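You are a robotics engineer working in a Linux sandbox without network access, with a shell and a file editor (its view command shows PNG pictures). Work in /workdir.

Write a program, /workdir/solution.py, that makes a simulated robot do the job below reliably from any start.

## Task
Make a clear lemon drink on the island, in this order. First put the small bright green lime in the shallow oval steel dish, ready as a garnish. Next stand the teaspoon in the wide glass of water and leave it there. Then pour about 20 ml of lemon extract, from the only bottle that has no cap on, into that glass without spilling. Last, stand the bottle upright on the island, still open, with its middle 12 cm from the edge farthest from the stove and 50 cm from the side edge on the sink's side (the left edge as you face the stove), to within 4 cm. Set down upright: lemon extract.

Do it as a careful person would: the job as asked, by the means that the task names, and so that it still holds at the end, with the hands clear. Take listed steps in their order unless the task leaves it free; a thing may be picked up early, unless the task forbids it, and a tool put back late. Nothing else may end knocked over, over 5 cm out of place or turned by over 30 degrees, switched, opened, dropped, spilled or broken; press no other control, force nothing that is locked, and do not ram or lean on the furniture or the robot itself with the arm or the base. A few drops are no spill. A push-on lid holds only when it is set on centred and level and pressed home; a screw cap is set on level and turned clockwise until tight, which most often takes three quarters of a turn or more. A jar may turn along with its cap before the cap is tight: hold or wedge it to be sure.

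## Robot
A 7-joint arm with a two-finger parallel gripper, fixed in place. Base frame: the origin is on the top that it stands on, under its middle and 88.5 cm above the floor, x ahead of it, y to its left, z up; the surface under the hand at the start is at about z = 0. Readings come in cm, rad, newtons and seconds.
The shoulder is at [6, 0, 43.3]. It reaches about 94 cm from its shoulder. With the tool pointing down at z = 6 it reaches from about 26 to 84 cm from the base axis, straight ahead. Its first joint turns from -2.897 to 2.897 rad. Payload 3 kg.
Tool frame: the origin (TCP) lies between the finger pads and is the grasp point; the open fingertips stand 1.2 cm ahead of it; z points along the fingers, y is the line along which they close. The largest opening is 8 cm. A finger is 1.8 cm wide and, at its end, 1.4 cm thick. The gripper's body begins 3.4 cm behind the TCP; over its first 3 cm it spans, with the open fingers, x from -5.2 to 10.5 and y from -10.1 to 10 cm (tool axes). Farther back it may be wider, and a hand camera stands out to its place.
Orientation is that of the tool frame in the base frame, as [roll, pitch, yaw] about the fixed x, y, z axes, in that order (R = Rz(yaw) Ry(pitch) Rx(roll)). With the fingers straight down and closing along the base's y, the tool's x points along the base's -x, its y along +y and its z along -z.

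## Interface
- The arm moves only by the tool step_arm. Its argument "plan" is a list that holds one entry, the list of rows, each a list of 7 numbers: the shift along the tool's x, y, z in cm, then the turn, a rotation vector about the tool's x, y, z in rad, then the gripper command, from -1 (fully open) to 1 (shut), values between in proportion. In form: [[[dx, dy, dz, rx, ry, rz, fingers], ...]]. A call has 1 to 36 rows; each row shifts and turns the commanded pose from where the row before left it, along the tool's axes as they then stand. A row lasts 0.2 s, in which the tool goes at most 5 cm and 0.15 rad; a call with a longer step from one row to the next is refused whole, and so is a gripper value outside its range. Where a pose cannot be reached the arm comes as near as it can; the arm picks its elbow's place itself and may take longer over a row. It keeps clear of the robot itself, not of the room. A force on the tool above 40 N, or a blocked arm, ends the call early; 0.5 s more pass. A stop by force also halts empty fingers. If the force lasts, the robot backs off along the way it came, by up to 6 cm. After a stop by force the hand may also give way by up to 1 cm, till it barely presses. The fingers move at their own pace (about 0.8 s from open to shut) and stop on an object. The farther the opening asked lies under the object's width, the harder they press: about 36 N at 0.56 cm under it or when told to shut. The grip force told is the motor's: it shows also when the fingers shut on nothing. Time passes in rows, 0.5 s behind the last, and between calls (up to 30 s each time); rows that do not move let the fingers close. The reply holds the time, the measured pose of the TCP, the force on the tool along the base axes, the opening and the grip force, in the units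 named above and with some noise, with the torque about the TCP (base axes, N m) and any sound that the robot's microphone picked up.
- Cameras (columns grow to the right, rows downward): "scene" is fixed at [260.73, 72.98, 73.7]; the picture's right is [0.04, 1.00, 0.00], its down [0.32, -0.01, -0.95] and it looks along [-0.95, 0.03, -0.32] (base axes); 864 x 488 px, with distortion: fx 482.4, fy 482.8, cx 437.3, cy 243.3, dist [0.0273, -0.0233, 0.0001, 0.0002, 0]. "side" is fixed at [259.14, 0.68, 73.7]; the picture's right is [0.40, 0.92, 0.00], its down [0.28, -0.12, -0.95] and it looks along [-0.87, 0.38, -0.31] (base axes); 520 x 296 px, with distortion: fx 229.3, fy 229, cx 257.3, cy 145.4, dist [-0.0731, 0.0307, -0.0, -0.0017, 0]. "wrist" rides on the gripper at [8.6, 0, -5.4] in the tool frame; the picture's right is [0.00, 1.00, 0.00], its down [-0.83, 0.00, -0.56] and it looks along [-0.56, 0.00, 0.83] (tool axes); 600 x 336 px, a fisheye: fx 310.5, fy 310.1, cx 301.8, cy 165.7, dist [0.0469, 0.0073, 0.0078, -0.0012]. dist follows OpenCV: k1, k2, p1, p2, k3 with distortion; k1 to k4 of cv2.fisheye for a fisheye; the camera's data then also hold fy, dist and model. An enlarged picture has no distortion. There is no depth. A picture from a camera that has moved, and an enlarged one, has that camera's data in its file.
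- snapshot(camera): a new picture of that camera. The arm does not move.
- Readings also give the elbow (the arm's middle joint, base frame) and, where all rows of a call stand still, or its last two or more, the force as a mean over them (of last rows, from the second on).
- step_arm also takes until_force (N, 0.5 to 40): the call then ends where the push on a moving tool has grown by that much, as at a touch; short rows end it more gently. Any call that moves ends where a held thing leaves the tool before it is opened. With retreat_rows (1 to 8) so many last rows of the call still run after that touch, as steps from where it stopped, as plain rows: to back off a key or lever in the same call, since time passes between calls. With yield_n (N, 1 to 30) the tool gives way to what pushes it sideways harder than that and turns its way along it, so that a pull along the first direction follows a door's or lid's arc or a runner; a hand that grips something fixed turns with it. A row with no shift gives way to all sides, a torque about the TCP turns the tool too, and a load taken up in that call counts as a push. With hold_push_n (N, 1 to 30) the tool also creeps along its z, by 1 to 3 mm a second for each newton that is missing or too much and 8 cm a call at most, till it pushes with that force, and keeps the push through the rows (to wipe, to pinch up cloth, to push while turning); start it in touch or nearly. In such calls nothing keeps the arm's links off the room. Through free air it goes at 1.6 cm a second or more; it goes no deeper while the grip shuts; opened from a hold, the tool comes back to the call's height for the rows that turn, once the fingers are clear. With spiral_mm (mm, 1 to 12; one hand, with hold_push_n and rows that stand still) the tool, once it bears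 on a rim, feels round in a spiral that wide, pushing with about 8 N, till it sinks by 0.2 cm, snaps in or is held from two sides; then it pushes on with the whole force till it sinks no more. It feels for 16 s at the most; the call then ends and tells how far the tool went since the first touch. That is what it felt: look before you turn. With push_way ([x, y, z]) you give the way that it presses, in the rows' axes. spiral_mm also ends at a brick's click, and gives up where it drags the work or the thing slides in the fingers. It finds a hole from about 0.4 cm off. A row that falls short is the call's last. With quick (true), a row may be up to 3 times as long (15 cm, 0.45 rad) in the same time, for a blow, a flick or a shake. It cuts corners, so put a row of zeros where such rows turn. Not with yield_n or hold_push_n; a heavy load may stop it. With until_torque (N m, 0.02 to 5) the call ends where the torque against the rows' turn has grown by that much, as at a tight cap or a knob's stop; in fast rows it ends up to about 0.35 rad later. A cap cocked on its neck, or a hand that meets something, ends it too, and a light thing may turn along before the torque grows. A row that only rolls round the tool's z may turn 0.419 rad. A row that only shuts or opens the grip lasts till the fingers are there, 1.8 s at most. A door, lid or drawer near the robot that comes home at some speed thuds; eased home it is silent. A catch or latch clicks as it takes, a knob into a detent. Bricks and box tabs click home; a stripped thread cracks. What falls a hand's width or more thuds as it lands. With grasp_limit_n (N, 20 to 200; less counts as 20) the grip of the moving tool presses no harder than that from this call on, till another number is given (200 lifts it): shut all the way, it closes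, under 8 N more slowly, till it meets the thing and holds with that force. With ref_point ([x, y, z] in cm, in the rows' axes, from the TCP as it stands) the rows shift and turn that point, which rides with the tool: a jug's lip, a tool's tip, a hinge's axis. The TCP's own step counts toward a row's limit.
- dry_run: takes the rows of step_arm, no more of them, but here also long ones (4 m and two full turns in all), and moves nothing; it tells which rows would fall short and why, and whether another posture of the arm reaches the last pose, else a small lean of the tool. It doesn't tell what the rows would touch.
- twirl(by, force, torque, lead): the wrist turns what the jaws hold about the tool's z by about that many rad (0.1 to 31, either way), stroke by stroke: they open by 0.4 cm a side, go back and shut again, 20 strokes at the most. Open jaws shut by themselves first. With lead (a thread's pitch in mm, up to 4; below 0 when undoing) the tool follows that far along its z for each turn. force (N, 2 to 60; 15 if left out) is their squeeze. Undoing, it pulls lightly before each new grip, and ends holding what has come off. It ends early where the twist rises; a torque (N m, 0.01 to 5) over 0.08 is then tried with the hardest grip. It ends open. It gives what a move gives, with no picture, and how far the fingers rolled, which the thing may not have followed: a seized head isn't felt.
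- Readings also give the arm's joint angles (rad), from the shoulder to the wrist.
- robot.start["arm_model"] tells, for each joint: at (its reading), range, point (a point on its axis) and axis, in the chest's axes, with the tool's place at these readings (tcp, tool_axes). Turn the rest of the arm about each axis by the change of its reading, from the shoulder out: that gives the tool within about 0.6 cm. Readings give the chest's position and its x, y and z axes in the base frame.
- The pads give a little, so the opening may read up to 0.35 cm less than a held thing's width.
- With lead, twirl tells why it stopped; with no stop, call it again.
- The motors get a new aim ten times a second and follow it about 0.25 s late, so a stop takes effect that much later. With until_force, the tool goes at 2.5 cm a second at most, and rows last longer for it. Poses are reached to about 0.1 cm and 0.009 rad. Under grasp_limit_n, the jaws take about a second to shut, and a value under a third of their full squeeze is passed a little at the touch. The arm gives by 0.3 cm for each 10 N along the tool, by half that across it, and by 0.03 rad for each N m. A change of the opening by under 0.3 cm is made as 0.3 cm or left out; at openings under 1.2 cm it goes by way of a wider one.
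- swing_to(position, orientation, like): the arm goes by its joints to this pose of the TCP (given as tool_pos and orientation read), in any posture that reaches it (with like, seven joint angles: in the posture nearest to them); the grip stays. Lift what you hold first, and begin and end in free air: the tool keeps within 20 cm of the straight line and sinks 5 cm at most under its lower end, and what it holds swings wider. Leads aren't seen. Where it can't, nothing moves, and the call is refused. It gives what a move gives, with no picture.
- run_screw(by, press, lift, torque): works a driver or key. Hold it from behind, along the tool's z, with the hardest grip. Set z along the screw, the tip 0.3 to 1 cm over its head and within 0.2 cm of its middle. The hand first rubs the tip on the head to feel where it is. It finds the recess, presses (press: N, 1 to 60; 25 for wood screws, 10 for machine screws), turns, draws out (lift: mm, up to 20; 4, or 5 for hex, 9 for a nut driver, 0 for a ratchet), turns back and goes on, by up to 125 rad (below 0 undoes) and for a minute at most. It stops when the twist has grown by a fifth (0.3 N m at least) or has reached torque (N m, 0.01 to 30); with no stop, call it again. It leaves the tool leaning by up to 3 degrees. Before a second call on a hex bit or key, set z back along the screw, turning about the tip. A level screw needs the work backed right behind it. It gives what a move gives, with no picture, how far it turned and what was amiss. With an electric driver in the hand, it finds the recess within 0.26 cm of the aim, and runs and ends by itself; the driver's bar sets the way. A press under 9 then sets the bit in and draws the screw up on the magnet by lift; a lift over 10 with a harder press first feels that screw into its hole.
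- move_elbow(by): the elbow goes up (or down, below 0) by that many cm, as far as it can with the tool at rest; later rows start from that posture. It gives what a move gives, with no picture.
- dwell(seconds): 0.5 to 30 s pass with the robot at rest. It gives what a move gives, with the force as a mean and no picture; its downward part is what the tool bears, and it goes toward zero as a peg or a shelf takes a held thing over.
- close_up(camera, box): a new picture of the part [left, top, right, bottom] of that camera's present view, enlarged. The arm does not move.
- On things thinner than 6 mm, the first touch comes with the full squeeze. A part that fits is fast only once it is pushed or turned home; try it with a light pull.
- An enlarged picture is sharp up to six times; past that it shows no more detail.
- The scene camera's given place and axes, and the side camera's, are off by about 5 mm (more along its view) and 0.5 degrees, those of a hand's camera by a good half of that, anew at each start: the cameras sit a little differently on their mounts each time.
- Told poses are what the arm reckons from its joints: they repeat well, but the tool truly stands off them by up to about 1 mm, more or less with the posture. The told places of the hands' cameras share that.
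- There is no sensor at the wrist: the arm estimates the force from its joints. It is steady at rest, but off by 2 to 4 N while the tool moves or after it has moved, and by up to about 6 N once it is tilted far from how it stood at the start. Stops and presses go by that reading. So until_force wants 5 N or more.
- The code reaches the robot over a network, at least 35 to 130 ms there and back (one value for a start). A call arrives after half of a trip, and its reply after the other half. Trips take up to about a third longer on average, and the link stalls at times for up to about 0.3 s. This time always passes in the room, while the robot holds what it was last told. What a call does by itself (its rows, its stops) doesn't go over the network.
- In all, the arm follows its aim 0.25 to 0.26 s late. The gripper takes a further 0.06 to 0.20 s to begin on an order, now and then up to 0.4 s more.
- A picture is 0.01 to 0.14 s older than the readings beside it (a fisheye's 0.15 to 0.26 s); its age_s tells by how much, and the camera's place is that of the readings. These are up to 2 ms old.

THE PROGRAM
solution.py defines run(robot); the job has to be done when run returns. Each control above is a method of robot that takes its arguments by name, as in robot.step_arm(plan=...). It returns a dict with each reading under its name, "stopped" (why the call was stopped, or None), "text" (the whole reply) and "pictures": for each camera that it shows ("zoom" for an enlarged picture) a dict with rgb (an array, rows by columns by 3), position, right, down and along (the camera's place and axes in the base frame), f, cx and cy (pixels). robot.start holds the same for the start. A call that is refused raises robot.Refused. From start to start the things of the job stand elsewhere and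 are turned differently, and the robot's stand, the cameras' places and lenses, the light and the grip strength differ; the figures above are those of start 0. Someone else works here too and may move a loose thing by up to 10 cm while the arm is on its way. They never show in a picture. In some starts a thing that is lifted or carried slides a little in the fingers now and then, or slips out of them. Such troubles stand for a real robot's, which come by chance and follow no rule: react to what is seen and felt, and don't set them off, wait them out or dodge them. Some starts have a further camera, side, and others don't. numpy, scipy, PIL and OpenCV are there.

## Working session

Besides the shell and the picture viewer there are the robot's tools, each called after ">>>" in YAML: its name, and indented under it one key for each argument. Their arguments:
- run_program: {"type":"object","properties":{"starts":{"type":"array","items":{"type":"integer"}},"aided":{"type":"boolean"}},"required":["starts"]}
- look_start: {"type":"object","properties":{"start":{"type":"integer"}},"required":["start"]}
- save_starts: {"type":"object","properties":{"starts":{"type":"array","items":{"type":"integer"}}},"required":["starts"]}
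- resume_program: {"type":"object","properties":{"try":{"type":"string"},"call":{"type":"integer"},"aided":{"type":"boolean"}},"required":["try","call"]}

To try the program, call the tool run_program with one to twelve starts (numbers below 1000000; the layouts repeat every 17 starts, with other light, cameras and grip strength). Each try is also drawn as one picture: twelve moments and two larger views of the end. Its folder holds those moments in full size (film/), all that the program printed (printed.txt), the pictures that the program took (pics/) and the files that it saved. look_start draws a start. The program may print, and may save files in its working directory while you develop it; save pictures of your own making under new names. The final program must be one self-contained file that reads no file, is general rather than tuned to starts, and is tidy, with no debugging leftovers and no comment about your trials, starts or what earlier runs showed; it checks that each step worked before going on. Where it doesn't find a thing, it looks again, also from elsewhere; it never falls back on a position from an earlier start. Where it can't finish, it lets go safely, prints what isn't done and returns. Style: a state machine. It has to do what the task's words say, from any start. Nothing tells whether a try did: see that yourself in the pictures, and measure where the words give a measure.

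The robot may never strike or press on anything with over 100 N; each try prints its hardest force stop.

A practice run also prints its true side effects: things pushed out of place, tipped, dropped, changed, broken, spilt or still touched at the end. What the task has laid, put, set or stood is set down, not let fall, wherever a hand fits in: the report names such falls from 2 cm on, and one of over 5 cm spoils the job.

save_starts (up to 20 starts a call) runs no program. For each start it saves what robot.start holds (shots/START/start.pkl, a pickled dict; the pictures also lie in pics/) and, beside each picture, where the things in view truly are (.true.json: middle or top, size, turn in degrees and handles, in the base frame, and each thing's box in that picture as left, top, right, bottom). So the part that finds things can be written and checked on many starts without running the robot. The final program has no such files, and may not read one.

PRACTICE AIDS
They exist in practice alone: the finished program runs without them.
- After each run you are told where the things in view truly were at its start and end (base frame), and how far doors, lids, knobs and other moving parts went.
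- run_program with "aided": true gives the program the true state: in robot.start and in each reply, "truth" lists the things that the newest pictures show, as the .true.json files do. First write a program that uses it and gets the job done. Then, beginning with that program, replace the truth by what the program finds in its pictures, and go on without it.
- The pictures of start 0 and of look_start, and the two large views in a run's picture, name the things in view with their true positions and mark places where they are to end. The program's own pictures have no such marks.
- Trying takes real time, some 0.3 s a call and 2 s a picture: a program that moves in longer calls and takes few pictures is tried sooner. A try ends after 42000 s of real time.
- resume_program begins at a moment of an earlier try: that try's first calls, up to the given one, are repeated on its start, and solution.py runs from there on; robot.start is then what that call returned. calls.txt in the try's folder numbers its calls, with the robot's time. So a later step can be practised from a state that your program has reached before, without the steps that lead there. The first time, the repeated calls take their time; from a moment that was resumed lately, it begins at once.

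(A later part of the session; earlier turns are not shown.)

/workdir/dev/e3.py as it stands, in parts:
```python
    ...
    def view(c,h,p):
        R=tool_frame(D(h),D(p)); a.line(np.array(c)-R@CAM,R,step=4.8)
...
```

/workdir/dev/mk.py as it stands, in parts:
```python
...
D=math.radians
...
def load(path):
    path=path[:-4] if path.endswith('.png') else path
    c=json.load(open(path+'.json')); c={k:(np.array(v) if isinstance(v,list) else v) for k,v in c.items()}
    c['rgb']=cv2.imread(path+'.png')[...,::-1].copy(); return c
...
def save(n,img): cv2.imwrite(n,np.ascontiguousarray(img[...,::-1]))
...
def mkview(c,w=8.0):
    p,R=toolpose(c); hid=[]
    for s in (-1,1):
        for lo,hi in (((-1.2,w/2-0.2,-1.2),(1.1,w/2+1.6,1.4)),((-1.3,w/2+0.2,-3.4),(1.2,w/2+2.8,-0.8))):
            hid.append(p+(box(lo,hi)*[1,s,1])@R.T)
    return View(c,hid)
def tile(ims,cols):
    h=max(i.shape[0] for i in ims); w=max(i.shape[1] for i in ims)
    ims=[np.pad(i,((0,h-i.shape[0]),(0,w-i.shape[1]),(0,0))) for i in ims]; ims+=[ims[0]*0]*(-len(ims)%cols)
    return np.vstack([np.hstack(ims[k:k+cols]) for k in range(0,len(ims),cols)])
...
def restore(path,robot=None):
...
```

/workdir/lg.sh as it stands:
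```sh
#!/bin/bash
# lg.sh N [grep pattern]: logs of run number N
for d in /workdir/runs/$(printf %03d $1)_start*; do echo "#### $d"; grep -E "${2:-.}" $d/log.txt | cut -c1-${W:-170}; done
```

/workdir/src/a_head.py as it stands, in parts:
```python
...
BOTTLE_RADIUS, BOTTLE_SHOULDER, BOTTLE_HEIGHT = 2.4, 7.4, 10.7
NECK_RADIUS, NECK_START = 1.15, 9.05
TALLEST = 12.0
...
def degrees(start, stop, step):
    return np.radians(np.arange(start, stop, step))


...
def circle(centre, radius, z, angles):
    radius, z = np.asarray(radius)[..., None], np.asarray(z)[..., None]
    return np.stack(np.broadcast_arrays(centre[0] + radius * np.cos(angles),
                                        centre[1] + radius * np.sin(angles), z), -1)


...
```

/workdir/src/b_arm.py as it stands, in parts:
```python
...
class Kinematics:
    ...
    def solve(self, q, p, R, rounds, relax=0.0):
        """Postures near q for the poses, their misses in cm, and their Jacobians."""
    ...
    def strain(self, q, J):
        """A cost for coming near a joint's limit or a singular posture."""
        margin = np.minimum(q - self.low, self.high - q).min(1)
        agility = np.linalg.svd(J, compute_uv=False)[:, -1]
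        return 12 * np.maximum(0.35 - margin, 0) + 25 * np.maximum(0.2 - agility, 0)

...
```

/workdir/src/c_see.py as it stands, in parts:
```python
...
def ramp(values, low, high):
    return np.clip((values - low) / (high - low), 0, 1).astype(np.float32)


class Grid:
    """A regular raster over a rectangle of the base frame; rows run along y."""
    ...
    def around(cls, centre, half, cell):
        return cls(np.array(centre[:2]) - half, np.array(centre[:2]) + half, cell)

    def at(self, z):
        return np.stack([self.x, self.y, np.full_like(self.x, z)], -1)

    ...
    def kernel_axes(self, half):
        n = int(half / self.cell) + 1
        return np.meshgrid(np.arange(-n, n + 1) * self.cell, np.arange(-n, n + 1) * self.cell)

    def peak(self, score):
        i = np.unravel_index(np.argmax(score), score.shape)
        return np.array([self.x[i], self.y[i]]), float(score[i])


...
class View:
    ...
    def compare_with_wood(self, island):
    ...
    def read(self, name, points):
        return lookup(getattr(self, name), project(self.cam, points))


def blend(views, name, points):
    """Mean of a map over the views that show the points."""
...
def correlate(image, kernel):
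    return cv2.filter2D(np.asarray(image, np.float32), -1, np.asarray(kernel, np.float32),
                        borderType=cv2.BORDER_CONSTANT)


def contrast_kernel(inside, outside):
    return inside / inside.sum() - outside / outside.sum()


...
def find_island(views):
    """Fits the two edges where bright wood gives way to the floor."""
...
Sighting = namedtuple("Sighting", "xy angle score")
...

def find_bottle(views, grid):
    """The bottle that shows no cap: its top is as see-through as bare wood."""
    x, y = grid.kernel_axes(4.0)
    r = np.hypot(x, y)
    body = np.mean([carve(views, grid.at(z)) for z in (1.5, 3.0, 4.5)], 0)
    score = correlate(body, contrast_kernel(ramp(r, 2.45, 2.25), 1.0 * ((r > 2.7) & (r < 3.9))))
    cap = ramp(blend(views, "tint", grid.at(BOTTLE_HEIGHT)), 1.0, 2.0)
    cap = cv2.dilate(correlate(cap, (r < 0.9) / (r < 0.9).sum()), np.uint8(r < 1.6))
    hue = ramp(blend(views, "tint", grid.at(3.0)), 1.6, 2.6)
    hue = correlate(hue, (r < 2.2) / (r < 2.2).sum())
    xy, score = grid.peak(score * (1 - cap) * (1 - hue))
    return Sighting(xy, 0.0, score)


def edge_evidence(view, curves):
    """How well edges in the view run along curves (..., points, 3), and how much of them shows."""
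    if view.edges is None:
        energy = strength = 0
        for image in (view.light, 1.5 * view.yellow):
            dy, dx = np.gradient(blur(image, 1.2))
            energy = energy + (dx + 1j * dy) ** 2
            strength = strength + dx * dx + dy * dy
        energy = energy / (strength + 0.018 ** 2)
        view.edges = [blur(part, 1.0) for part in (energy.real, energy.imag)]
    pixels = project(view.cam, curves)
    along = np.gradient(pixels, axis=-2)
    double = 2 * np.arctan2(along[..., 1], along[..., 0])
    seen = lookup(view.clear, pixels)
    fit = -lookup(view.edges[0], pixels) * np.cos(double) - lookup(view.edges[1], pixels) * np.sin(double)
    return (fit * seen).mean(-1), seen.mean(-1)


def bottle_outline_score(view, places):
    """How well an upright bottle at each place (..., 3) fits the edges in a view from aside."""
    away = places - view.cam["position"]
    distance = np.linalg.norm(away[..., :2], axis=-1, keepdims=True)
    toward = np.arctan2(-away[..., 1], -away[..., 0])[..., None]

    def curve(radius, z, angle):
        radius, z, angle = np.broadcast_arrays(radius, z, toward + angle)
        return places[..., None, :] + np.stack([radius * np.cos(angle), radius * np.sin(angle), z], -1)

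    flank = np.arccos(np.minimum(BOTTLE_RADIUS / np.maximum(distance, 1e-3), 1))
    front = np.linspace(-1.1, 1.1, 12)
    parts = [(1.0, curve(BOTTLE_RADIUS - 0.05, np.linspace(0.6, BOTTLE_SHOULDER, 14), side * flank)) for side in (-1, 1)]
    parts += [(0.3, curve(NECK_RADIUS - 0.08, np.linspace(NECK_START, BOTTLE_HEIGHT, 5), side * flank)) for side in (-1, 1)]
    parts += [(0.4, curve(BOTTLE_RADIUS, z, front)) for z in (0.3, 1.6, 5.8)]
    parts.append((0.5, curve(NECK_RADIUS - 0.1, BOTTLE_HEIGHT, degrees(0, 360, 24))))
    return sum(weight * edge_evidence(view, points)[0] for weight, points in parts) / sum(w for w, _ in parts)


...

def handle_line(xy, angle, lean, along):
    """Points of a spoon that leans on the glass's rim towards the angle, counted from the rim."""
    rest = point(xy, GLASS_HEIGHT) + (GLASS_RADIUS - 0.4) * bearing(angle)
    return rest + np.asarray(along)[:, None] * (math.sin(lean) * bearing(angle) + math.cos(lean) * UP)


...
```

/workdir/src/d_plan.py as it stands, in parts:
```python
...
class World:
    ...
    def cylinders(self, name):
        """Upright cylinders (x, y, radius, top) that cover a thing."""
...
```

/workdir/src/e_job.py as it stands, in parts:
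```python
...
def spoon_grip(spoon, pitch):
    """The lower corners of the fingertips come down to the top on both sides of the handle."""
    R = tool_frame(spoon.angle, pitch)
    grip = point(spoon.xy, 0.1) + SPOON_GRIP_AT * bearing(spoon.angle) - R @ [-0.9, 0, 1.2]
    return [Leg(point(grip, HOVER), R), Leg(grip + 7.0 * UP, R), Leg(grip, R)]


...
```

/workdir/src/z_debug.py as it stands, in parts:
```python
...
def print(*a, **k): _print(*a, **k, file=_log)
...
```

```bash
cd /workdir; ./lg.sh 9 | grep -v "^tilt.*poured -\?[01]\.\|^   [a-z]* \["
```

```text
#### /workdir/runs/009_start13
== survey call 0 t=0.0
== pick_lime call 37 t=39.1
   plan of 64 cpu 0.1: cost 0.60 gap 3.0 head -90 pitch 75 z 11 twist 0 legs 3 detail [180.  75.]
   sight #42 lime [ 16.16 -60.52] a90 s0.90 err [0.36 0.18] -6 shift 0.60
   sight #45 lime [ 16.16 -60.4 ] a90 s0.89 err [0.36 0.3 ] -6 shift 0.12
   feel short 0.14 at [ 16.1  -60.5    2.83]
      [held #51 t=64.7 lime off (own axes) [ 0.24 -0.04  0.1 ] tilt 2 vs 0 open 4.4]
   gripped 4.4 [-0.84 -0.    2.71]
== place_lime call 51 t=64.7
   plan of 1188 cpu 0.4: cost 3.97 gap 1.9 head -80 pitch 50 z 15 twist 10 legs 3 detail 280.0
   sight #57 dish [ 54.84 -65.28] a130 s0.77 err [ 0.34 -0.18] 2 shift 0.27
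   plan of 1320 cpu 0.3: cost 1.34 gap 3.1 head -60 pitch 63 z 7 twist 20 legs 3 detail 
      [held #64 t=79.7 lime off (own axes) [ 0.22 -0.    0.04] tilt 10 vs 12 open 4.4]
   feel short 0.81 at [ 54.89 -65.31   3.25]
== check_lime call 66 t=83.9
   plan of 124 cpu 0.3: cost 0.43 gap 6.2 head -60 pitch 62 z 24 twist -0 legs 3 detail 300.0
      [TRUTH t=89.2 lime: [55.0, -65.5, 2.8] -> [55.1, -65.9, 2.7] yaw 127.0 tilt 0]
   sight #71 dish [ 54.84 -64.92] a130 s0.55 err [0.34 0.18] 2 shift 0.36
   sight #73 lime [ 55.32 -65.64] a120 s0.90 err [0.22 0.26] -7 shift 1.12
== pick_spoon call 73 t=90.7
   plan of 6 cpu 0.0: cost 1.74 gap 2.2 head -30 pitch 76 z 8 twist 0 legs 3 detail [76.]
   sight #79 spoon [ 78.88 -32.08] a329 s0.87 err [0.08 0.42] 1 shift 0.83
   sight #82 spoon [ 78.88 -31.96] a329 s0.74 err [0.08 0.54] 1 shift 0.12
   feel short 0.44 at [ 76.24 -30.38   1.42]
      [held #90 t=109.7 spoon off (own axes) [ 0.22 -0.06  0.05] tilt 5 vs 0 open 0.68]
   gripped 0.68 [ 2.58 -0.    2.23]
== place_spoon call 90 t=109.7
   plan of 2376 cpu 0.3: cost 4.79 gap 3.2 head -100 pitch 50 z 19 twist -69 legs 3 detail 260.0
      [held #94 t=116.1 spoon off (own axes) [ 0.23 -0.08 -0.  ] tilt 26 vs 26 open 0.68]
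   sight #96 glass [ 29.64 -67.28] a0 s0.63 err [ 0.24 -0.08] 0 shift 0.27
   plan of 192 cpu 0.3: cost 0.64 gap 1.7 head -89 pitch 63 z 11 twist 0 legs 6 detail [255. 301.]
   plan: none 864
place_spoon: no clear way to reach the glass
== place_spoon call 96 t=118.3
   plan of 2232 cpu 0.2: cost 2.21 gap 8.3 head -100 pitch 50 z 19 twist -0 legs 3 detail 260.0
   sight #100 glass [ 29.64 -67.28] a0 s0.63 err [ 0.24 -0.08] 0 shift 0.00
   plan of 192 cpu 0.3: cost 0.64 gap 1.7 head -89 pitch 63 z 11 twist 0 legs 6 detail [255. 301.]
   plan: none 868
place_spoon: no clear way to reach the glass
== place_spoon call 100 t=122.9
   plan of 2232 cpu 0.2: cost 2.20 gap 8.4 head -100 pitch 50 z 19 twist 0 legs 3 detail 260.0
   sight #104 glass [ 29.64 -67.28] a0 s0.64 err [ 0.24 -0.08] 0 shift 0.00
   plan of 192 cpu 0.2: cost 0.64 gap 1.7 head -89 pitch 63 z 11 twist 0 legs 6 detail [255. 301.]
   plan: none 868
place_spoon: no clear way to reach the glass
== set_aside call 104 t=127.7
   plan of 6864 cpu 0.3: cost 1.05 gap 1.6 head -45 pitch 76 z 7 twist 55 legs 5 detail [ 4519.49 -1831.17]
      [held #108 t=134.8 spoon off (own axes) [ 0.22 -0.02  0.01] tilt 5 vs 0 open 0.68]
   feel short 0.79 at [ 76.76 -29.86   1.52]
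== survey call 113 t=146.4
== pick_spoon call 151 t=182.9
   plan of 6 cpu 0.0: cost 107.27 gap -0.0 head -44 pitch 58 z 9 twist 0 legs 3 detail [58.]
   sight #156 spoon [ 79.36 -31.92] a314 s0.88 err [0.36 0.18] 0 shift 0.81
   sight #159 spoon [ 79.24 -31.8 ] a315 s0.85 err [0.24 0.3 ] 1 shift 0.27
      [call 161 step_arm stopped: stopped in row 4: the arm was blocked (forearm on something outside); the commanded pose i at [77.38, -29.49, 2.25] F [-0.1, -1.5, 1.3]]
   feel short 1.31 at [ 77.38 -29.49   2.25]
pick_spoon: the hand met something on its way to the spoon
== clear_hand call 161 t=202.1
== survey call 163 t=204.0
      [TRUTH t=228.3 avocado[19. -6.]: [57.7, -19.4, 6.0] -> [57.9, -19.4, 5.8] yaw 0.0 tilt 3]
== pick_spoon call 201 t=244.9
   plan of 6 cpu 0.0: cost 1.30 gap 2.2 head -44 pitch 76 z 8 twist 0 legs 3 detail [76.]
   sight #206 spoon [ 79.36 -31.92] a314 s0.90 err [0.36 0.18] 0 shift 0.81
   sight #209 spoon [ 79.   -31.56] a314 s0.80 err [-0.    0.54] 0 shift 0.51
   feel short 0.43 at [ 76.94 -29.37   1.41]
      [held #217 t=270.4 spoon off (own axes) [ 0.38 -0.08  0.04] tilt 1 vs 0 open 0.7]
   gripped 0.7 [ 2.58 -0.    2.2 ]
== place_spoon call 217 t=270.4
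   plan of 2376 cpu 0.3: cost 4.73 gap 3.4 head -100 pitch 50 z 19 twist -54 legs 3 detail 260.0
   sight #223 glass [ 29.64 -67.28] a0 s0.63 err [ 0.24 -0.08] 0 shift 0.27
   plan of 192 cpu 0.3: cost 0.64 gap 1.7 head -89 pitch 63 z 11 twist 0 legs 6 detail [255. 301.]
   plan: none 864
place_spoon: no clear way to reach the glass
== set_aside call 223 t=279.0
   plan of 6864 cpu 0.4: cost 1.03 gap 1.6 head -45 pitch 76 z 7 twist 55 legs 5 detail [ 4526.37 -1808.25]
   feel short 0.80 at [ 76.99 -29.49   1.52]
== survey call 232 t=297.6
== pick_spoon call 270 t=334.2
   plan of 6 cpu 0.0: cost 97.71 gap 0.1 head -43 pitch 58 z 9 twist 0 legs 3 detail [58.]
   sight #275 spoon [ 79.64 -31.6 ] a315 s0.88 err [0.34 0.3 ] 0 shift 0.86
   sight #278 spoon [ 79.52 -31.6 ] a315 s0.85 err [0.22 0.3 ] 0 shift 0.12
   feel short 0.97 at [ 77.53 -29.24   1.94]
      [held #286 t=362.0 spoon off (own axes) [ 0.12 -0.07  0.08] tilt 3 vs 1 open 0.68]
   gripped 0.68 [1.72 0.   3.17]
== place_spoon call 286 t=362.0
   plan: none 2376
place_spoon: no clear way to look at the glass
== set_aside call 286 t=362.0
   plan: none 6552
set_aside: no clear way to set it aside
== set_aside call 286 t=362.0
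   plan: none 6552
set_aside: no clear way to set it aside
== set_aside call 286 t=362.0
   plan: none 6552
set_aside: no clear way to set it aside
== set_aside call 286 t=362.0
   plan: none 6552
set_aside: no clear way to set it aside
== set_aside call 286 t=362.0
   plan: none 6552
set_aside: no clear way to set it aside
   plan: none 6552
giving up: no clear way to set it aside
not done: stand the spoon in the glass
not done: pour the extract
not done: stand the bottle in its place
END 286 362.0 [0]
#### /workdir/runs/009_start8
== survey call 0 t=0.0
== pick_lime call 37 t=38.8
   plan of 64 cpu 0.1: cost 1.32 gap 1.6 head 135 pitch 60 z 10 twist 0 legs 3 detail [ 0. 60.]
   sight #42 lime [ 15.62 -27.25] a135 s0.89 err [0.12 0.15] -1 shift 0.43
   sight #45 lime [ 15.74 -27.25] a135 s0.90 err [0.24 0.15] -1 shift 0.12
   feel short 0.09 at [ 15.77 -27.33   2.92]
      [held #51 t=63.2 lime off (own axes) [ 0.08 -0.07  0.04] tilt 3 vs 0 open 4.39]
   gripped 4.39 [-1.41  0.    2.54]
== place_lime call 51 t=63.2
   plan of 1176 cpu 0.3: cost 4.89 gap 1.8 head 0 pitch 50 z 15 twist -135 legs 3 detail 0.0
   sight #57 dish [ 57.82 -52.81] a0 s0.73 err [ 0.42 -0.41] 0 shift 1.11
   plan of 1260 cpu 0.3: cost 0.67 gap 2.9 head 0 pitch 60 z 7 twist -0 legs 3 detail 
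      [held #61 t=76.0 lime off (own axes) [-0.02 -0.01 -0.14] tilt 8 vs 0 open 4.33]
   feel short 1.04 at [ 57.77 -52.91   3.54]
== check_lime call 66 t=84.3
   plan of 124 cpu 0.3: cost 0.42 gap 6.5 head 0 pitch 62 z 24 twist -0 legs 3 detail 0.0
      [TRUTH t=89.0 lime: [57.8, -52.9, 2.8] -> [57.8, -52.5, 2.7] yaw 177.0 tilt 0]
   sight #71 dish [ 57.46 -52.57] a0 s0.52 err [-0.04 -0.07] 0 shift 0.43
   sight #73 lime [ 57.82 -52.93] a165 s0.89 err [ 0.02 -0.43] -12 shift 0.64
== pick_spoon call 73 t=90.5
   plan of 6 cpu 0.0: cost 0.68 gap 2.8 head 112 pitch 70 z 9 twist 0 legs 3 detail [70.]
   sight #79 spoon [ 49.78 -38.81] a112 s0.89 err [0.08 0.39] -1 shift 0.61
   sight #82 spoon [ 49.66 -38.57] a113 s0.80 err [-0.04  0.63] 0 shift 0.37
   feel short 0.46 at [ 50.9  -41.52   1.49]
      [call 88 step_arm stopped: stopped in row 5: the held thing left the tool; the commanded pose is now the measured one at [50.91, -41.55, 5.62] F [-0.7, 1.7, -1.8]]
pick_spoon: the spoon slipped out of the fingers
== clear_hand call 88 t=113.0
== survey call 90 t=115.2
      [TRUTH t=122.0 spoon: [49.7, -39.2, 0.7] -> [50.2, -39.9, 0.7] yaw 112.0 tilt 0]
== pick_spoon call 128 t=157.1
   plan of 6 cpu 0.0: cost 1.01 gap 2.8 head 112 pitch 76 z 8 twist 0 legs 3 detail [76.]
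   sight #133 spoon [ 50.14 -39.25] a112 s0.88 err [-0.06  0.65] 0 shift 0.43
   sight #136 spoon [ 50.38 -39.61] a112 s0.75 err [0.18 0.29] 0 shift 0.43
   feel short 0.46 at [ 51.47 -42.39   1.44]
      [held #144 t=182.4 spoon off (own axes) [-0.17  0.07 -0.02] tilt 2 vs 0 open 0.65]
   gripped 0.65 [2.55 0.   2.22]
== place_spoon call 144 t=182.4
   plan of 2283 cpu 0.3: cost 2.96 gap 3.6 head 120 pitch 50 z 19 twist 8 legs 3 detail 119.99999999999999
      [call 146 step_arm stopped: stopped in row 5: the held thing left the tool; the commanded pose is now the measured one at [45.22, -47.1, 11.89] F [-1.6, 1.5, -1.7]]
place_spoon: the spoon slipped out of the fingers
== clear_hand call 146 t=185.5
== survey call 148 t=187.9
      [TRUTH t=194.4 spoon: [50.4, -39.8, 4.7] -> [48.6, -44.9, 0.7] yaw 98.0 tilt 18]
== pick_spoon call 186 t=226.2
   plan of 6 cpu 0.0: cost 7.56 gap 0.5 head 98 pitch 76 z 8 twist 0 legs 3 detail [76.]
   sight #191 spoon [ 48.78 -44.69] a97 s0.77 err [0.18 0.21] -1 shift 0.70
   sight #194 spoon [ 48.9  -45.29] a98 s0.69 err [ 0.3  -0.39] 0 shift 0.72
   feel short 0.47 at [ 49.27 -48.31   1.45]
      [held #202 t=252.2 spoon off (own axes) [ 0.39  0.07 -0.01] tilt 18 vs 0 open 0.65]
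   gripped 0.65 [2.59 0.   2.19]
== place_spoon call 202 t=252.2
   plan of 2232 cpu 0.3: cost 3.82 gap 1.5 head 120 pitch 50 z 19 twist 22 legs 3 detail 119.99999999999999
      [held #206 t=256.2 spoon off (own axes) [0.33 0.02 0.01] tilt 31 vs 26 open 0.65]
   sight #208 glass [ 26.74 -53.61] a0 s0.60 err [-0.16  0.29] 0 shift 0.38
   plan of 192 cpu 0.3: cost 0.64 gap 1.7 head -119 pitch 63 z 11 twist 0 legs 6 detail [225. 271.]
   plan of 854 cpu 1.1: cost 6.24 gap 1.0 head 61 pitch 146 z 21 twist -59 legs 5 detail 240.99999999999997
place_spoon: the spoon slipped out of the fingers
== clear_hand call 213 t=274.4
== survey call 215 t=276.8
      [TRUTH t=285.7 spoon: [26.2, -54.7, 17.8] -> [25.8, -55.0, 6.7] yaw 73.0 tilt 58]
== pick_spoon call 253 t=316.6
   plan: none 6
pick_spoon: no clear way to take the spoon
== clear_hand call 254 t=326.5
== survey call 254 t=326.5
== pick_spoon call 291 t=361.1
   plan: none 6
pick_spoon: no clear way to take the spoon
== clear_hand call 292 t=369.5
== survey call 292 t=369.5
== pick_spoon call 329 t=407.0
   plan: none 6
pick_spoon: no clear way to take the spoon
== clear_hand call 330 t=415.8
== survey call 330 t=415.8
== pick_spoon call 367 t=455.2
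   plan: none 6
pick_spoon: no clear way to take the spoon
== clear_hand call 368 t=463.7
not done: stand the spoon in the glass
not done: pour the extract
not done: stand the bottle in its place
END 368 463.7 [0]
```

```bash
cd /workdir
cat > t9.py <<'EOF'
import sys; sys.path.insert(0,'dev')
from mk import *
for f in sorted(glob.glob('runs/009_start13/state_*')): 
    S=pickle.load(open(f,'rb')); print(f[-28:],S['joints'],S['pose'][0])
j=restore(glob.glob('runs/009_start13/state_151*')[0]); a=j.arm; K=a.kinematics
for pitch in (58,70,76):
    L=spoon_grip(j.world.things['spoon'],D(pitch))
    for k in (0,2):
        p,R=L[k].p[None],L[k].R[None]
        az=math.atan2(p[0,1],p[0,0]-6)
        seeds=np.array([[az,0.5,0,1.9,q5,0.9,q7] for q5 in (-1.5,0,1.5) for q7 in (-2.4,0.6)])
        q,m,J=K.solve(seeds,np.repeat(p,6,0),np.repeat(R,6,0),30,relax=0.2)
        print(pitch,k,p[0]); print(np.column_stack([q,m,K.strain(q,J)]))
EOF
python3 t9.py; grep -n "standing\|   spoon" runs/009_start8/log.txt | tail -5;  grep -h "dry" runs/009_start*/log.txt | head
```

```text
start13/state_000_survey.pkl [ 0.07 -0.34 -0.53  2.51 -0.21  0.93 -0.31] [ 44.31 -19.77  38.28]
rt13/state_037_pick_lime.pkl [-0.87 -0.22  0.04  2.45 -0.27  1.16 -0.69] [ 30.04 -32.45  36.95]
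t13/state_051_place_lime.pkl [-1.38  0.81 -0.05  2.03 -0.21  0.03 -2.77] [ 16.14 -60.46   6.73]
t13/state_066_check_lime.pkl [-0.94  1.19  0.    1.22 -0.19  0.26 -2.86] [ 54.95 -65.29  10.26]
t13/state_073_pick_spoon.pkl [-0.92  0.78 -0.01  1.59 -0.2   0.29 -2.85] [ 53.11 -62.37  24.06]
13/state_090_place_spoon.pkl [-0.48  1.18  0.09  1.28 -0.23  0.45 -2.87] [ 76.22 -30.39   5.49]
13/state_096_place_spoon.pkl [-0.38  0.92 -0.74  1.9  -0.01  0.04 -2.15] [ 38.16 -63.34  19.33]
13/state_100_place_spoon.pkl [-0.37  0.93 -0.75  1.89 -0.01  0.05 -2.14] [ 38.41 -63.35  19.22]
rt13/state_104_set_aside.pkl [-0.37  0.93 -0.75  1.89 -0.01  0.05 -2.14] [ 38.41 -63.35  19.22]
start13/state_113_survey.pkl [-0.41  0.83  0.02  1.49 -0.19  0.6  -2.6 ] [ 75.89 -29.15  19.96]
t13/state_151_pick_spoon.pkl [-0.94 -0.13  0.06  2.36 -0.29  1.15 -0.73] [ 30.38 -36.44  37.  ]
t13/state_161_clear_hand.pkl [-0.28  1.28 -0.21  1.28 -0.67  0.09 -1.99] [ 77.38 -29.49   2.25]
start13/state_163_survey.pkl [-0.25  1.2  -0.24  1.39 -0.69  0.07 -1.95] [ 76.51 -28.73   4.23]
t13/state_201_pick_spoon.pkl [-0.71 -0.24 -0.02  2.47 -0.26  1.18 -0.6 ] [ 32.46 -29.23  36.95]
13/state_217_place_spoon.pkl [-0.37  1.19 -0.02  1.24 -0.16  0.5  -2.58] [ 76.88 -29.4    5.49]
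rt13/state_223_set_aside.pkl [-0.39  0.91 -0.74  1.9  -0.09  0.04 -2.09] [ 38.27 -63.37  19.39]
start13/state_232_survey.pkl [-0.41  0.84  0.04  1.48 -0.21  0.61 -2.58] [ 76.12 -28.74  19.98]
t13/state_270_pick_spoon.pkl [-0.94 -0.28  0.04  2.52 -0.29  1.14 -0.76] [ 26.15 -33.02  37.  ]
13/state_286_place_spoon.pkl [-0.28  1.19 -0.18  1.37 -0.66  0.12 -2.04] [ 77.05 -29.16   5.12]
rt13/state_286_set_aside.pkl [-0.28  1.19 -0.18  1.37 -0.66  0.12 -2.04] [ 77.05 -29.16   5.12]
58 0 [ 76.5  -29.99  27.  ]
[[-0.51  0.69  0.11  1.65 -0.75  0.36 -2.17  0.    0.  ]
 [-0.56  0.69  0.17  1.64 -0.81  0.38 -2.14  0.    0.  ]
 [-0.38  0.68 -0.04  1.67 -0.56  0.31 -2.28  0.    0.  ]
 [ 0.55  1.27 -1.23  1.59  1.4   0.69  2.08 24.39  4.2 ]
 [-0.2   0.69 -0.23  1.69 -0.28  0.27 -2.46  0.    0.  ]
 [ 0.55  1.27 -1.23  1.59  1.4   0.69  2.08 24.38  4.2 ]]
58 2 [ 76.5  -29.99   1.59]
[[-0.49  1.28  0.05  1.23 -1.15  0.21 -1.78  0.    0.  ]
 [-0.5   1.28  0.05  1.23 -1.16  0.21 -1.77  0.    0.  ]
 [-0.26  1.29 -0.24  1.31 -0.53  0.06 -2.12  0.    0.  ]
 [ 0.26  1.59 -0.84  1.21  1.43  0.33  2.08 25.71  4.2 ]
 [-0.13  1.32 -0.33  1.35  0.04  0.02 -2.56  0.    0.  ]
 [-0.59  1.56  0.63  0.84  1.62 -0.55  1.3   6.45  7.78]]
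70 0 [ 76.72 -30.2   27.  ]
[[-0.53  0.73  0.17  1.52 -0.41  0.6  -2.49  0.    0.  ]
 [-0.61  0.74  0.27  1.52 -0.51  0.62 -2.44  0.    0.  ]
 [-0.44  0.72  0.06  1.53 -0.3   0.58 -2.55  0.    0.  ]
 [ 0.46  1.3  -1.3   1.45  1.32  1.    2.08 26.86  4.2 ]
 [-0.34  0.72 -0.06  1.54 -0.16  0.57 -2.63  0.    0.  ]
 [ 0.46  1.3  -1.3   1.45  1.33  1.    2.08 26.82  4.2 ]]
70 2 [ 76.72 -30.2    1.54]
[[-0.52  1.3   0.15  1.19 -0.65  0.39 -2.31  0.    0.  ]
 [-0.56  1.3   0.2   1.18 -0.73  0.41 -2.27  0.    0.  ]
 [-0.42  1.28  0.01  1.21 -0.39  0.34 -2.44  0.    0.  ]
 [ 0.22  1.6  -0.93  1.13  1.34  0.64  2.08 28.9   4.2 ]
 [-0.3   1.29 -0.13  1.23 -0.07  0.31 -2.62  0.    0.  ]
 [ 0.22  1.6  -0.93  1.13  1.34  0.64  2.08 28.89  4.2 ]]
76 0 [ 76.83 -30.3   27.  ]
[[-0.53  0.77  0.17  1.42 -0.3   0.75 -2.59  0.    0.  ]
 [-0.61  0.78  0.29  1.42 -0.41  0.77 -2.53  0.    0.  ]
 [-0.46  0.76  0.08  1.43 -0.22  0.74 -2.63  0.    0.  ]
 [ 0.39  1.3  -1.3   1.35  1.27  1.13  2.08 28.05  4.2 ]
 [-0.37  0.76 -0.02  1.43 -0.11  0.73 -2.69  0.    0.  ]
 [ 0.4   1.31 -1.31  1.35  1.29  1.14  2.08 27.98  4.2 ]]
76 2 [ 76.83 -30.3    1.48]
[[-0.52  1.32  0.17  1.11 -0.47  0.52 -2.48  0.    0.  ]
 [-0.56  1.33  0.23  1.1  -0.57  0.54 -2.44  0.    0.  ]
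 [-0.44  1.31  0.06  1.12 -0.29  0.49 -2.57  0.    0.  ]
 [ 0.17  1.61 -0.96  1.05  1.29  0.78  2.08 30.4   4.2 ]
 [-0.35  1.31 -0.07  1.13 -0.07  0.48 -2.68  0.    0.  ]
 [ 0.17  1.61 -0.96  1.05  1.29  0.78  2.08 30.38  4.2 ]]
59:   spoon [ 48.18 -44.69] a98 s0.70 err [-0.42  0.21] 0
82:   spoon [-5.82 -9.69] a187 s0.57 err [-31.62  45.31] -66
93:   spoon [77.18 -9.49] a355 s0.57 err [51.38 45.51] -78
104:   spoon [-5.42 -9.69] a187 s0.57 err [-31.22  45.31] -66
115:   spoon [-5.82 -9.69] a187 s0.57 err [-31.62  45.31] -66
```

```bash
cd /workdir; cat > t10.py <<'EOF'
import sys; sys.path.insert(0,'dev')
from mk import *
ims=[]
for f in sys.argv[1:]:
    j=restore(f); w=j.world
    im=cv2.resize(cv2.applyColorMap((w.heights*20).astype(np.uint8),cv2.COLORMAP_TURBO)[...,::-1].copy(),None,fx=3,fy=3,interpolation=0)
    for n in w.things:
        for x,y,r,t in w.cylinders(n): cv2.circle(im,(int((x-w.grid.low[0])*6),int((y-w.grid.low[1])*6)),int(r*6),(255,255,255),1)
    ims.append(im[::-1][60:])
save('v/m.png',tile(ims,2))
EOF
python3 t10.py runs/009_start13/state_{037,151,201,270}* runs/009_start8/state_{037,186}*
```

```text
(no output)
```

View /workdir/v/m.png

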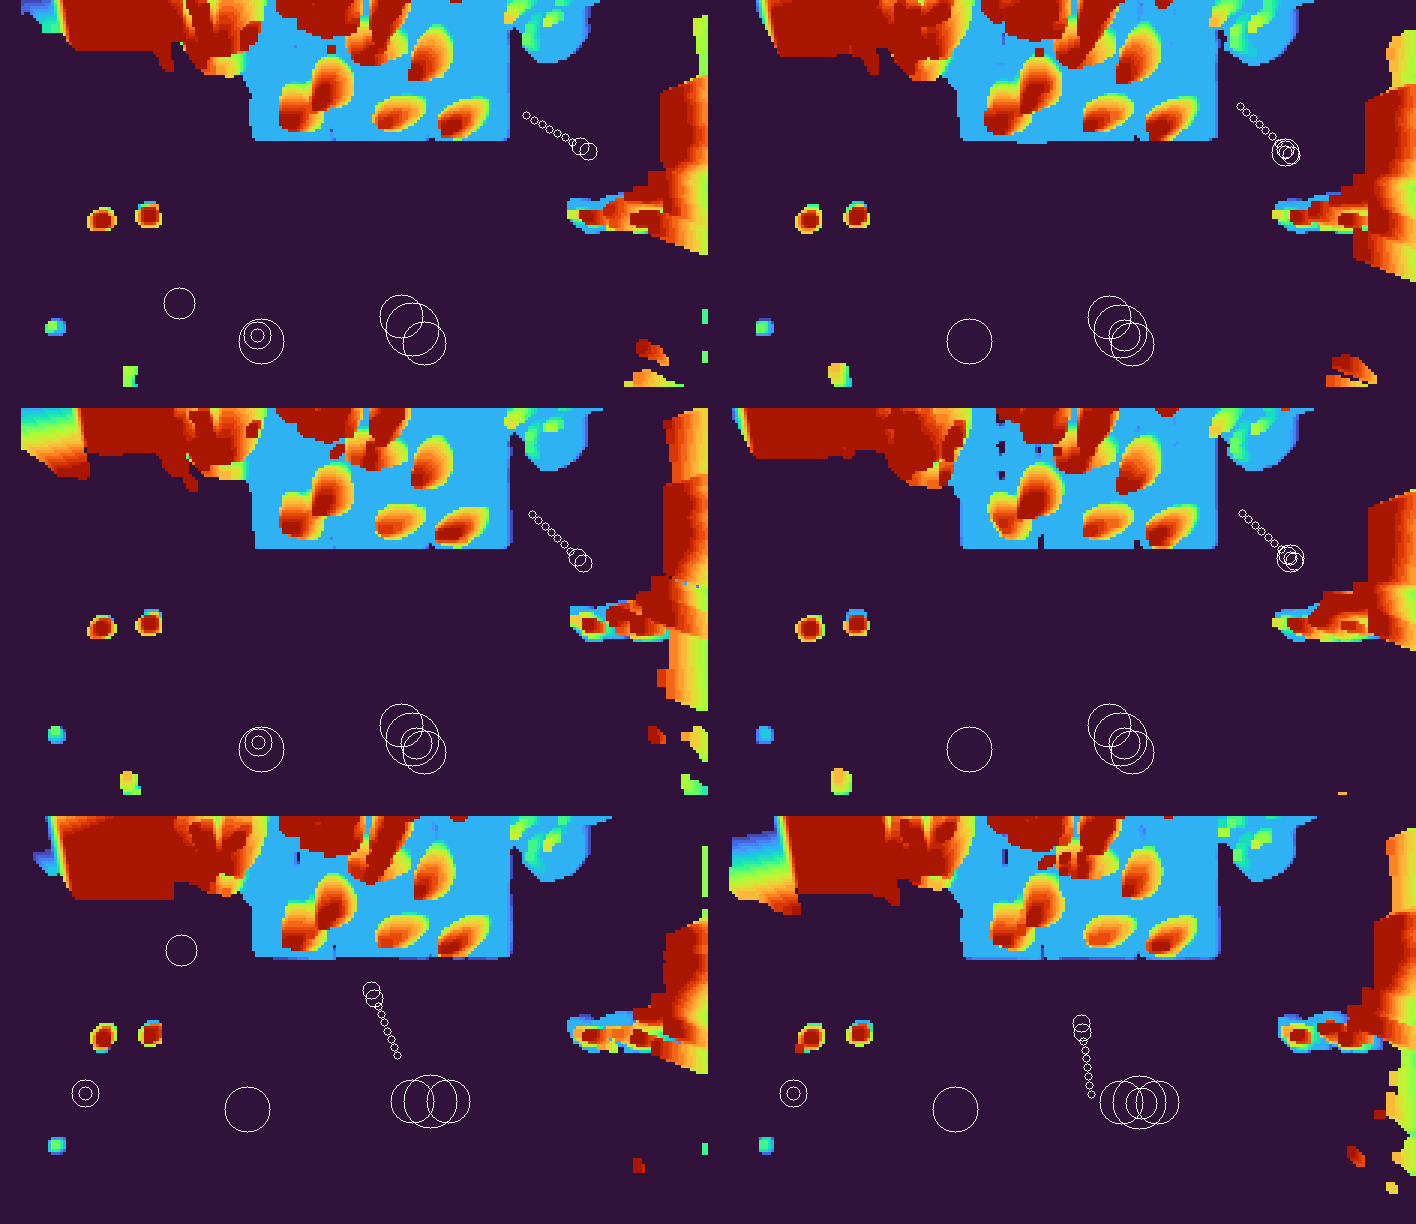

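```bash
cd /workdir; cat >> dev/mk.py <<'EOF'
def surveys(run):
    """survey views of a debug run: groups of wrist pictures taken from z=45"""
    out=[];cur=[]
    for f in sorted(glob.glob(run+'/pics/*wrist.json'))[1:]:
        if abs(json.load(open(f))['position'][2]-45)<0.4:
            cur.append(f[:-5])
            if len(cur)==12: out.append(cur); cur=[]
        else: cur=[]
    return out
def true0(n):
    return {t['name']:t for f in glob.glob(f'/workdir/shots/{n%17}/pics/*.true.json') for t in (lambda d:d['things'] if isinstance(d,dict) else d)(json.load(open(f)))}
EOF
python3 - <<'EOF'
p='/workdir/src/c_see.py'; s=open(p).read()
a=s.index("def find_bottle(views"); b=s.index("def edge_evidence")
s=s[:a]+s[b:]
a=s.index("def bottle_outline_score"); b=s.index("def handle_line")
s=s[:a]+'''def bottle_evidence(view, places):
    """How well an upright bottle at each place (..., 3) fits the edges in a view, and how much of it shows."""
    away = places - view.cam["position"]
    distance = np.linalg.norm(away[..., :2], axis=-1, keepdims=True)
    toward = np.arctan2(-away[..., 1], -away[..., 0])[..., None]

    def curve(radius, z, angle):
        radius, z, angle = np.broadcast_arrays(radius, z, toward + angle)
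        return places[..., None, :] + np.stack([radius * np.cos(angle), radius * np.sin(angle), z], -1)

    flank = np.arccos(np.minimum(BOTTLE_RADIUS / np.maximum(distance, 1e-3), 1))
    aslant = min(1.0, float(distance.mean()) / 10)
    parts = [(weight * aslant, curve(radius, heights, side * flank)) for side in (-1, 1) for weight, radius, heights in (
        (1.0, BOTTLE_RADIUS - 0.05, np.linspace(0.6, BOTTLE_SHOULDER, 12)),
        (0.3, NECK_RADIUS - 0.08, np.linspace(NECK_START, BOTTLE_HEIGHT, 4)))]
    parts += [(0.4, curve(BOTTLE_RADIUS, z, np.linspace(-1.1, 1.1, 9))) for z in (0.3, *LABEL)]
    parts.append((0.5, curve(NECK_RADIUS - 0.1, BOTTLE_HEIGHT, degrees(0, 360, 30))))
    return sum(weight * np.array(edge_evidence(view, points)) for weight, points in parts) / sum(w for w, _ in parts)


def find_bottle_outline(views, xy, half=3.0):
    """The best fit of a bottle's outline near xy."""
    for half, cell in ((half, 0.25), (0.3, 0.06)):
        grid = Grid.around(xy, half, cell)
        fit, shown = sum(bottle_evidence(view, grid.at(0.0)) for view in views)
        xy, score = grid.peak(fit / np.maximum(shown, 0.7 if len(views) == 1 else 2.0))
    return Sighting(xy, 0.0, score)


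def find_bottle(views, grid):
    """Of all that has a bottle's outline, the one whose top is as see-through as it is without a cap."""
    x, y = grid.kernel_axes(4.0)
    r = np.hypot(x, y)
    body = np.mean([blend(views, "stuff", grid.at(z)) for z in (1.5, 3.0, 4.5)], 0)
    blobs = correlate(body, contrast_kernel(ramp(r, 2.45, 2.25), 1.0 * ((r > 2.7) & (r < 3.9))))
    found = []
    for _ in range(14):
        xy, _ = grid.peak(blobs)
        blobs[grid.distance(xy) < 4.0] = -1
        seen = find_bottle_outline(views, xy, 2.0)
        top = circle(seen.xy, [0.4, 0.9], BOTTLE_HEIGHT, degrees(0, 360, 45))
        cap = ramp(blend(views, "tint", top), 1.0, 2.0).mean()
        found.append((seen._replace(score=seen.score * (1 - cap)), cap, seen.score))
    find_bottle.found = found
    return max((f[0] for f in found), key=lambda seen: seen.score)


'''+s[b:]
open(p,'w').write(s)
p='/workdir/src/a_head.py'; s=open(p).read()
s=s.replace("NECK_RADIUS, NECK_START = 1.15, 9.05","NECK_RADIUS, NECK_START, LABEL = 1.15, 9.05, (1.6, 5.85)")
open(p,'w').write(s)
EOF
cat > t11.py <<'EOF'
import sys; sys.path.insert(0,'dev')
from mk import *
def sets():
    for r in sys.argv[1:]:
        if r=='old':
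            for f in sorted(glob.glob('runs/00[45]_*/log.pkl')):
                L=pickle.load(open(f,'rb')); yield int(f.split('start')[1].split('/')[0]),[L[f's{i}'] for i in range(8)]
        else:
            for d in glob.glob(f'runs/{r}_*'):
                for g in surveys(d)[:3]: yield int(d.split('start')[1]),[load(f) for f in g]
for s,C in sets():
    V=[mkview(c) for c in C]; isl=find_island(V[:4])
    for v in V: v.compare_with_wood(isl)
    g=Grid(isl.corner,isl.corner+[112,62],0.2); b=np.array(true0(s)['lemon extract bottle']['centre'][:2])
    t=time.time(); r=find_bottle(V,g)
    F=find_bottle.found; k=[i for i,f in enumerate(F) if np.linalg.norm(f[0].xy-b)<1.2]
    oth=sorted([f for f in F if np.linalg.norm(f[0].xy-b)>1.2],key=lambda f:-f[0].score)[:2]
    print(s,r.xy-b,f'{r.score:.2f} rank',k,[f'cap {F[i][1]:.2f} raw {F[i][2]:.2f}' for i in k[:1]],'|',[f'{f[0].xy-isl.corner} {f[0].score:.2f} cap {f[1]:.2f}' for f in oth],f'{time.time()-t:.1f}s')
EOF
python3 t11.py 009 old
```

```text
13 [ 0.16 -0.33] 0.45 rank [7] ['cap 0.00 raw 0.45'] | ['[ 6.55 11.06] 0.20 cap 0.31', '[110.67  32.62] 0.19 cap 0.00'] 2.2s
13 [ 0.16 -0.38] 0.44 rank [5] ['cap 0.00 raw 0.44'] | ['[40.79  9.93] 0.28 cap 0.00', '[ 7.5  11.86] 0.26 cap 0.00'] 1.3s
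13 [ 0.14 -0.33] 0.41 rank [6] ['cap 0.00 raw 0.41'] | ['[41.21 10.25] 0.26 cap 0.01', '[ 6.95 11.38] 0.23 cap 0.22'] 1.3s
8 [-0.31  0.41] 0.55 rank [3] ['cap 0.00 raw 0.55'] | ['[ 7.13 11.4 ] 0.27 cap 0.00', '[80.39 43.92] 0.22 cap 0.00'] 1.5s
8 [-0.25  0.41] 0.54 rank [2] ['cap 0.00 raw 0.54'] | ['[ 6.24 11.14] 0.33 cap 0.02', '[80.31 44.21] 0.25 cap 0.00'] 1.3s
8 [-0.36  0.3 ] 0.48 rank [0] ['cap 0.00 raw 0.48'] | ['[ 7.   10.59] 0.20 cap 0.31', '[61.15 30.39] 0.18 cap 0.00'] 1.3s
0 [-0.39  0.2 ] 0.48 rank [4] ['cap 0.00 raw 0.48'] | ['[53.   30.94] 0.40 cap 0.01', '[110.1  33.3] 0.20 cap 0.00'] 0.9s
1 [-0.3   0.09] 0.48 rank [5] ['cap 0.00 raw 0.48'] | ['[53.51 22.06] 0.39 cap 0.05', '[80.34 44.58] 0.30 cap 0.09'] 1.2s
2 [-0.01 -0.21] 0.56 rank [0] ['cap 0.00 raw 0.56'] | ['[43.67  9.65] 0.24 cap 0.43', '[ 6.02 11.04] 0.14 cap 0.00'] 1.3s
3 [-0.1   0.11] 0.51 rank [3] ['cap 0.00 raw 0.51'] | ['[80.25 44.24] 0.31 cap 0.06', '[ 7.51 11.34] 0.22 cap 0.00'] 1.4s
4 [-0.3  -0.01] 0.56 rank [0] ['cap 0.00 raw 0.56'] | ['[80.45 44.44] 0.30 cap 0.09', '[ 7.09 11.46] 0.22 cap 0.06'] 0.9s
5 [-0.15 -0.3 ] 0.54 rank [0] ['cap 0.00 raw 0.54'] | ['[29.77 39.22] 0.29 cap 0.00', '[108.42  28.47] 0.20 cap 0.00'] 0.9s
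10 [-0.25  0.14] 0.45 rank [2] ['cap 0.00 raw 0.45'] | ['[57.34 26.7 ] 0.20 cap 0.00', '[ 7.58 10.98] 0.20 cap 0.02'] 1.3s
12 [-0.18  0.18] 0.58 rank [0] ['cap 0.00 raw 0.58'] | ['[75.08 22.81] 0.25 cap 0.00', '[33.43 32.12] 0.19 cap 0.47'] 0.9s
13 [ 0.03 -0.62] 0.45 rank [5] ['cap 0.01 raw 0.46'] | ['[ 6.55 11.07] 0.20 cap 0.00', '[110.54  34.25] 0.18 cap 0.00'] 0.8s
14 [-0.47 -0.51] 0.40 rank [8] ['cap 0.00 raw 0.40'] | ['[ 7.82 11.09] 0.26 cap 0.00', '[43.87 23.59] 0.23 cap 0.53'] 0.8s
15 [-0.3  -0.23] 0.52 rank [1] ['cap 0.00 raw 0.52'] | ['[95.17 46.72] 0.20 cap 0.00', '[42.81 30.54] 0.20 cap 0.56'] 0.9s
7 [-0.24  0.03] 0.49 rank [1] ['cap 0.00 raw 0.49'] | ['[59.72 26.88] 0.23 cap 0.01', '[ 7.87 11.43] 0.20 cap 0.00'] 0.8s
8 [-0.5   0.29] 0.49 rank [5] ['cap 0.00 raw 0.49'] | ['[27.91 43.38] 0.32 cap 0.19', '[80.19 44.63] 0.20 cap 0.05'] 0.8s
```

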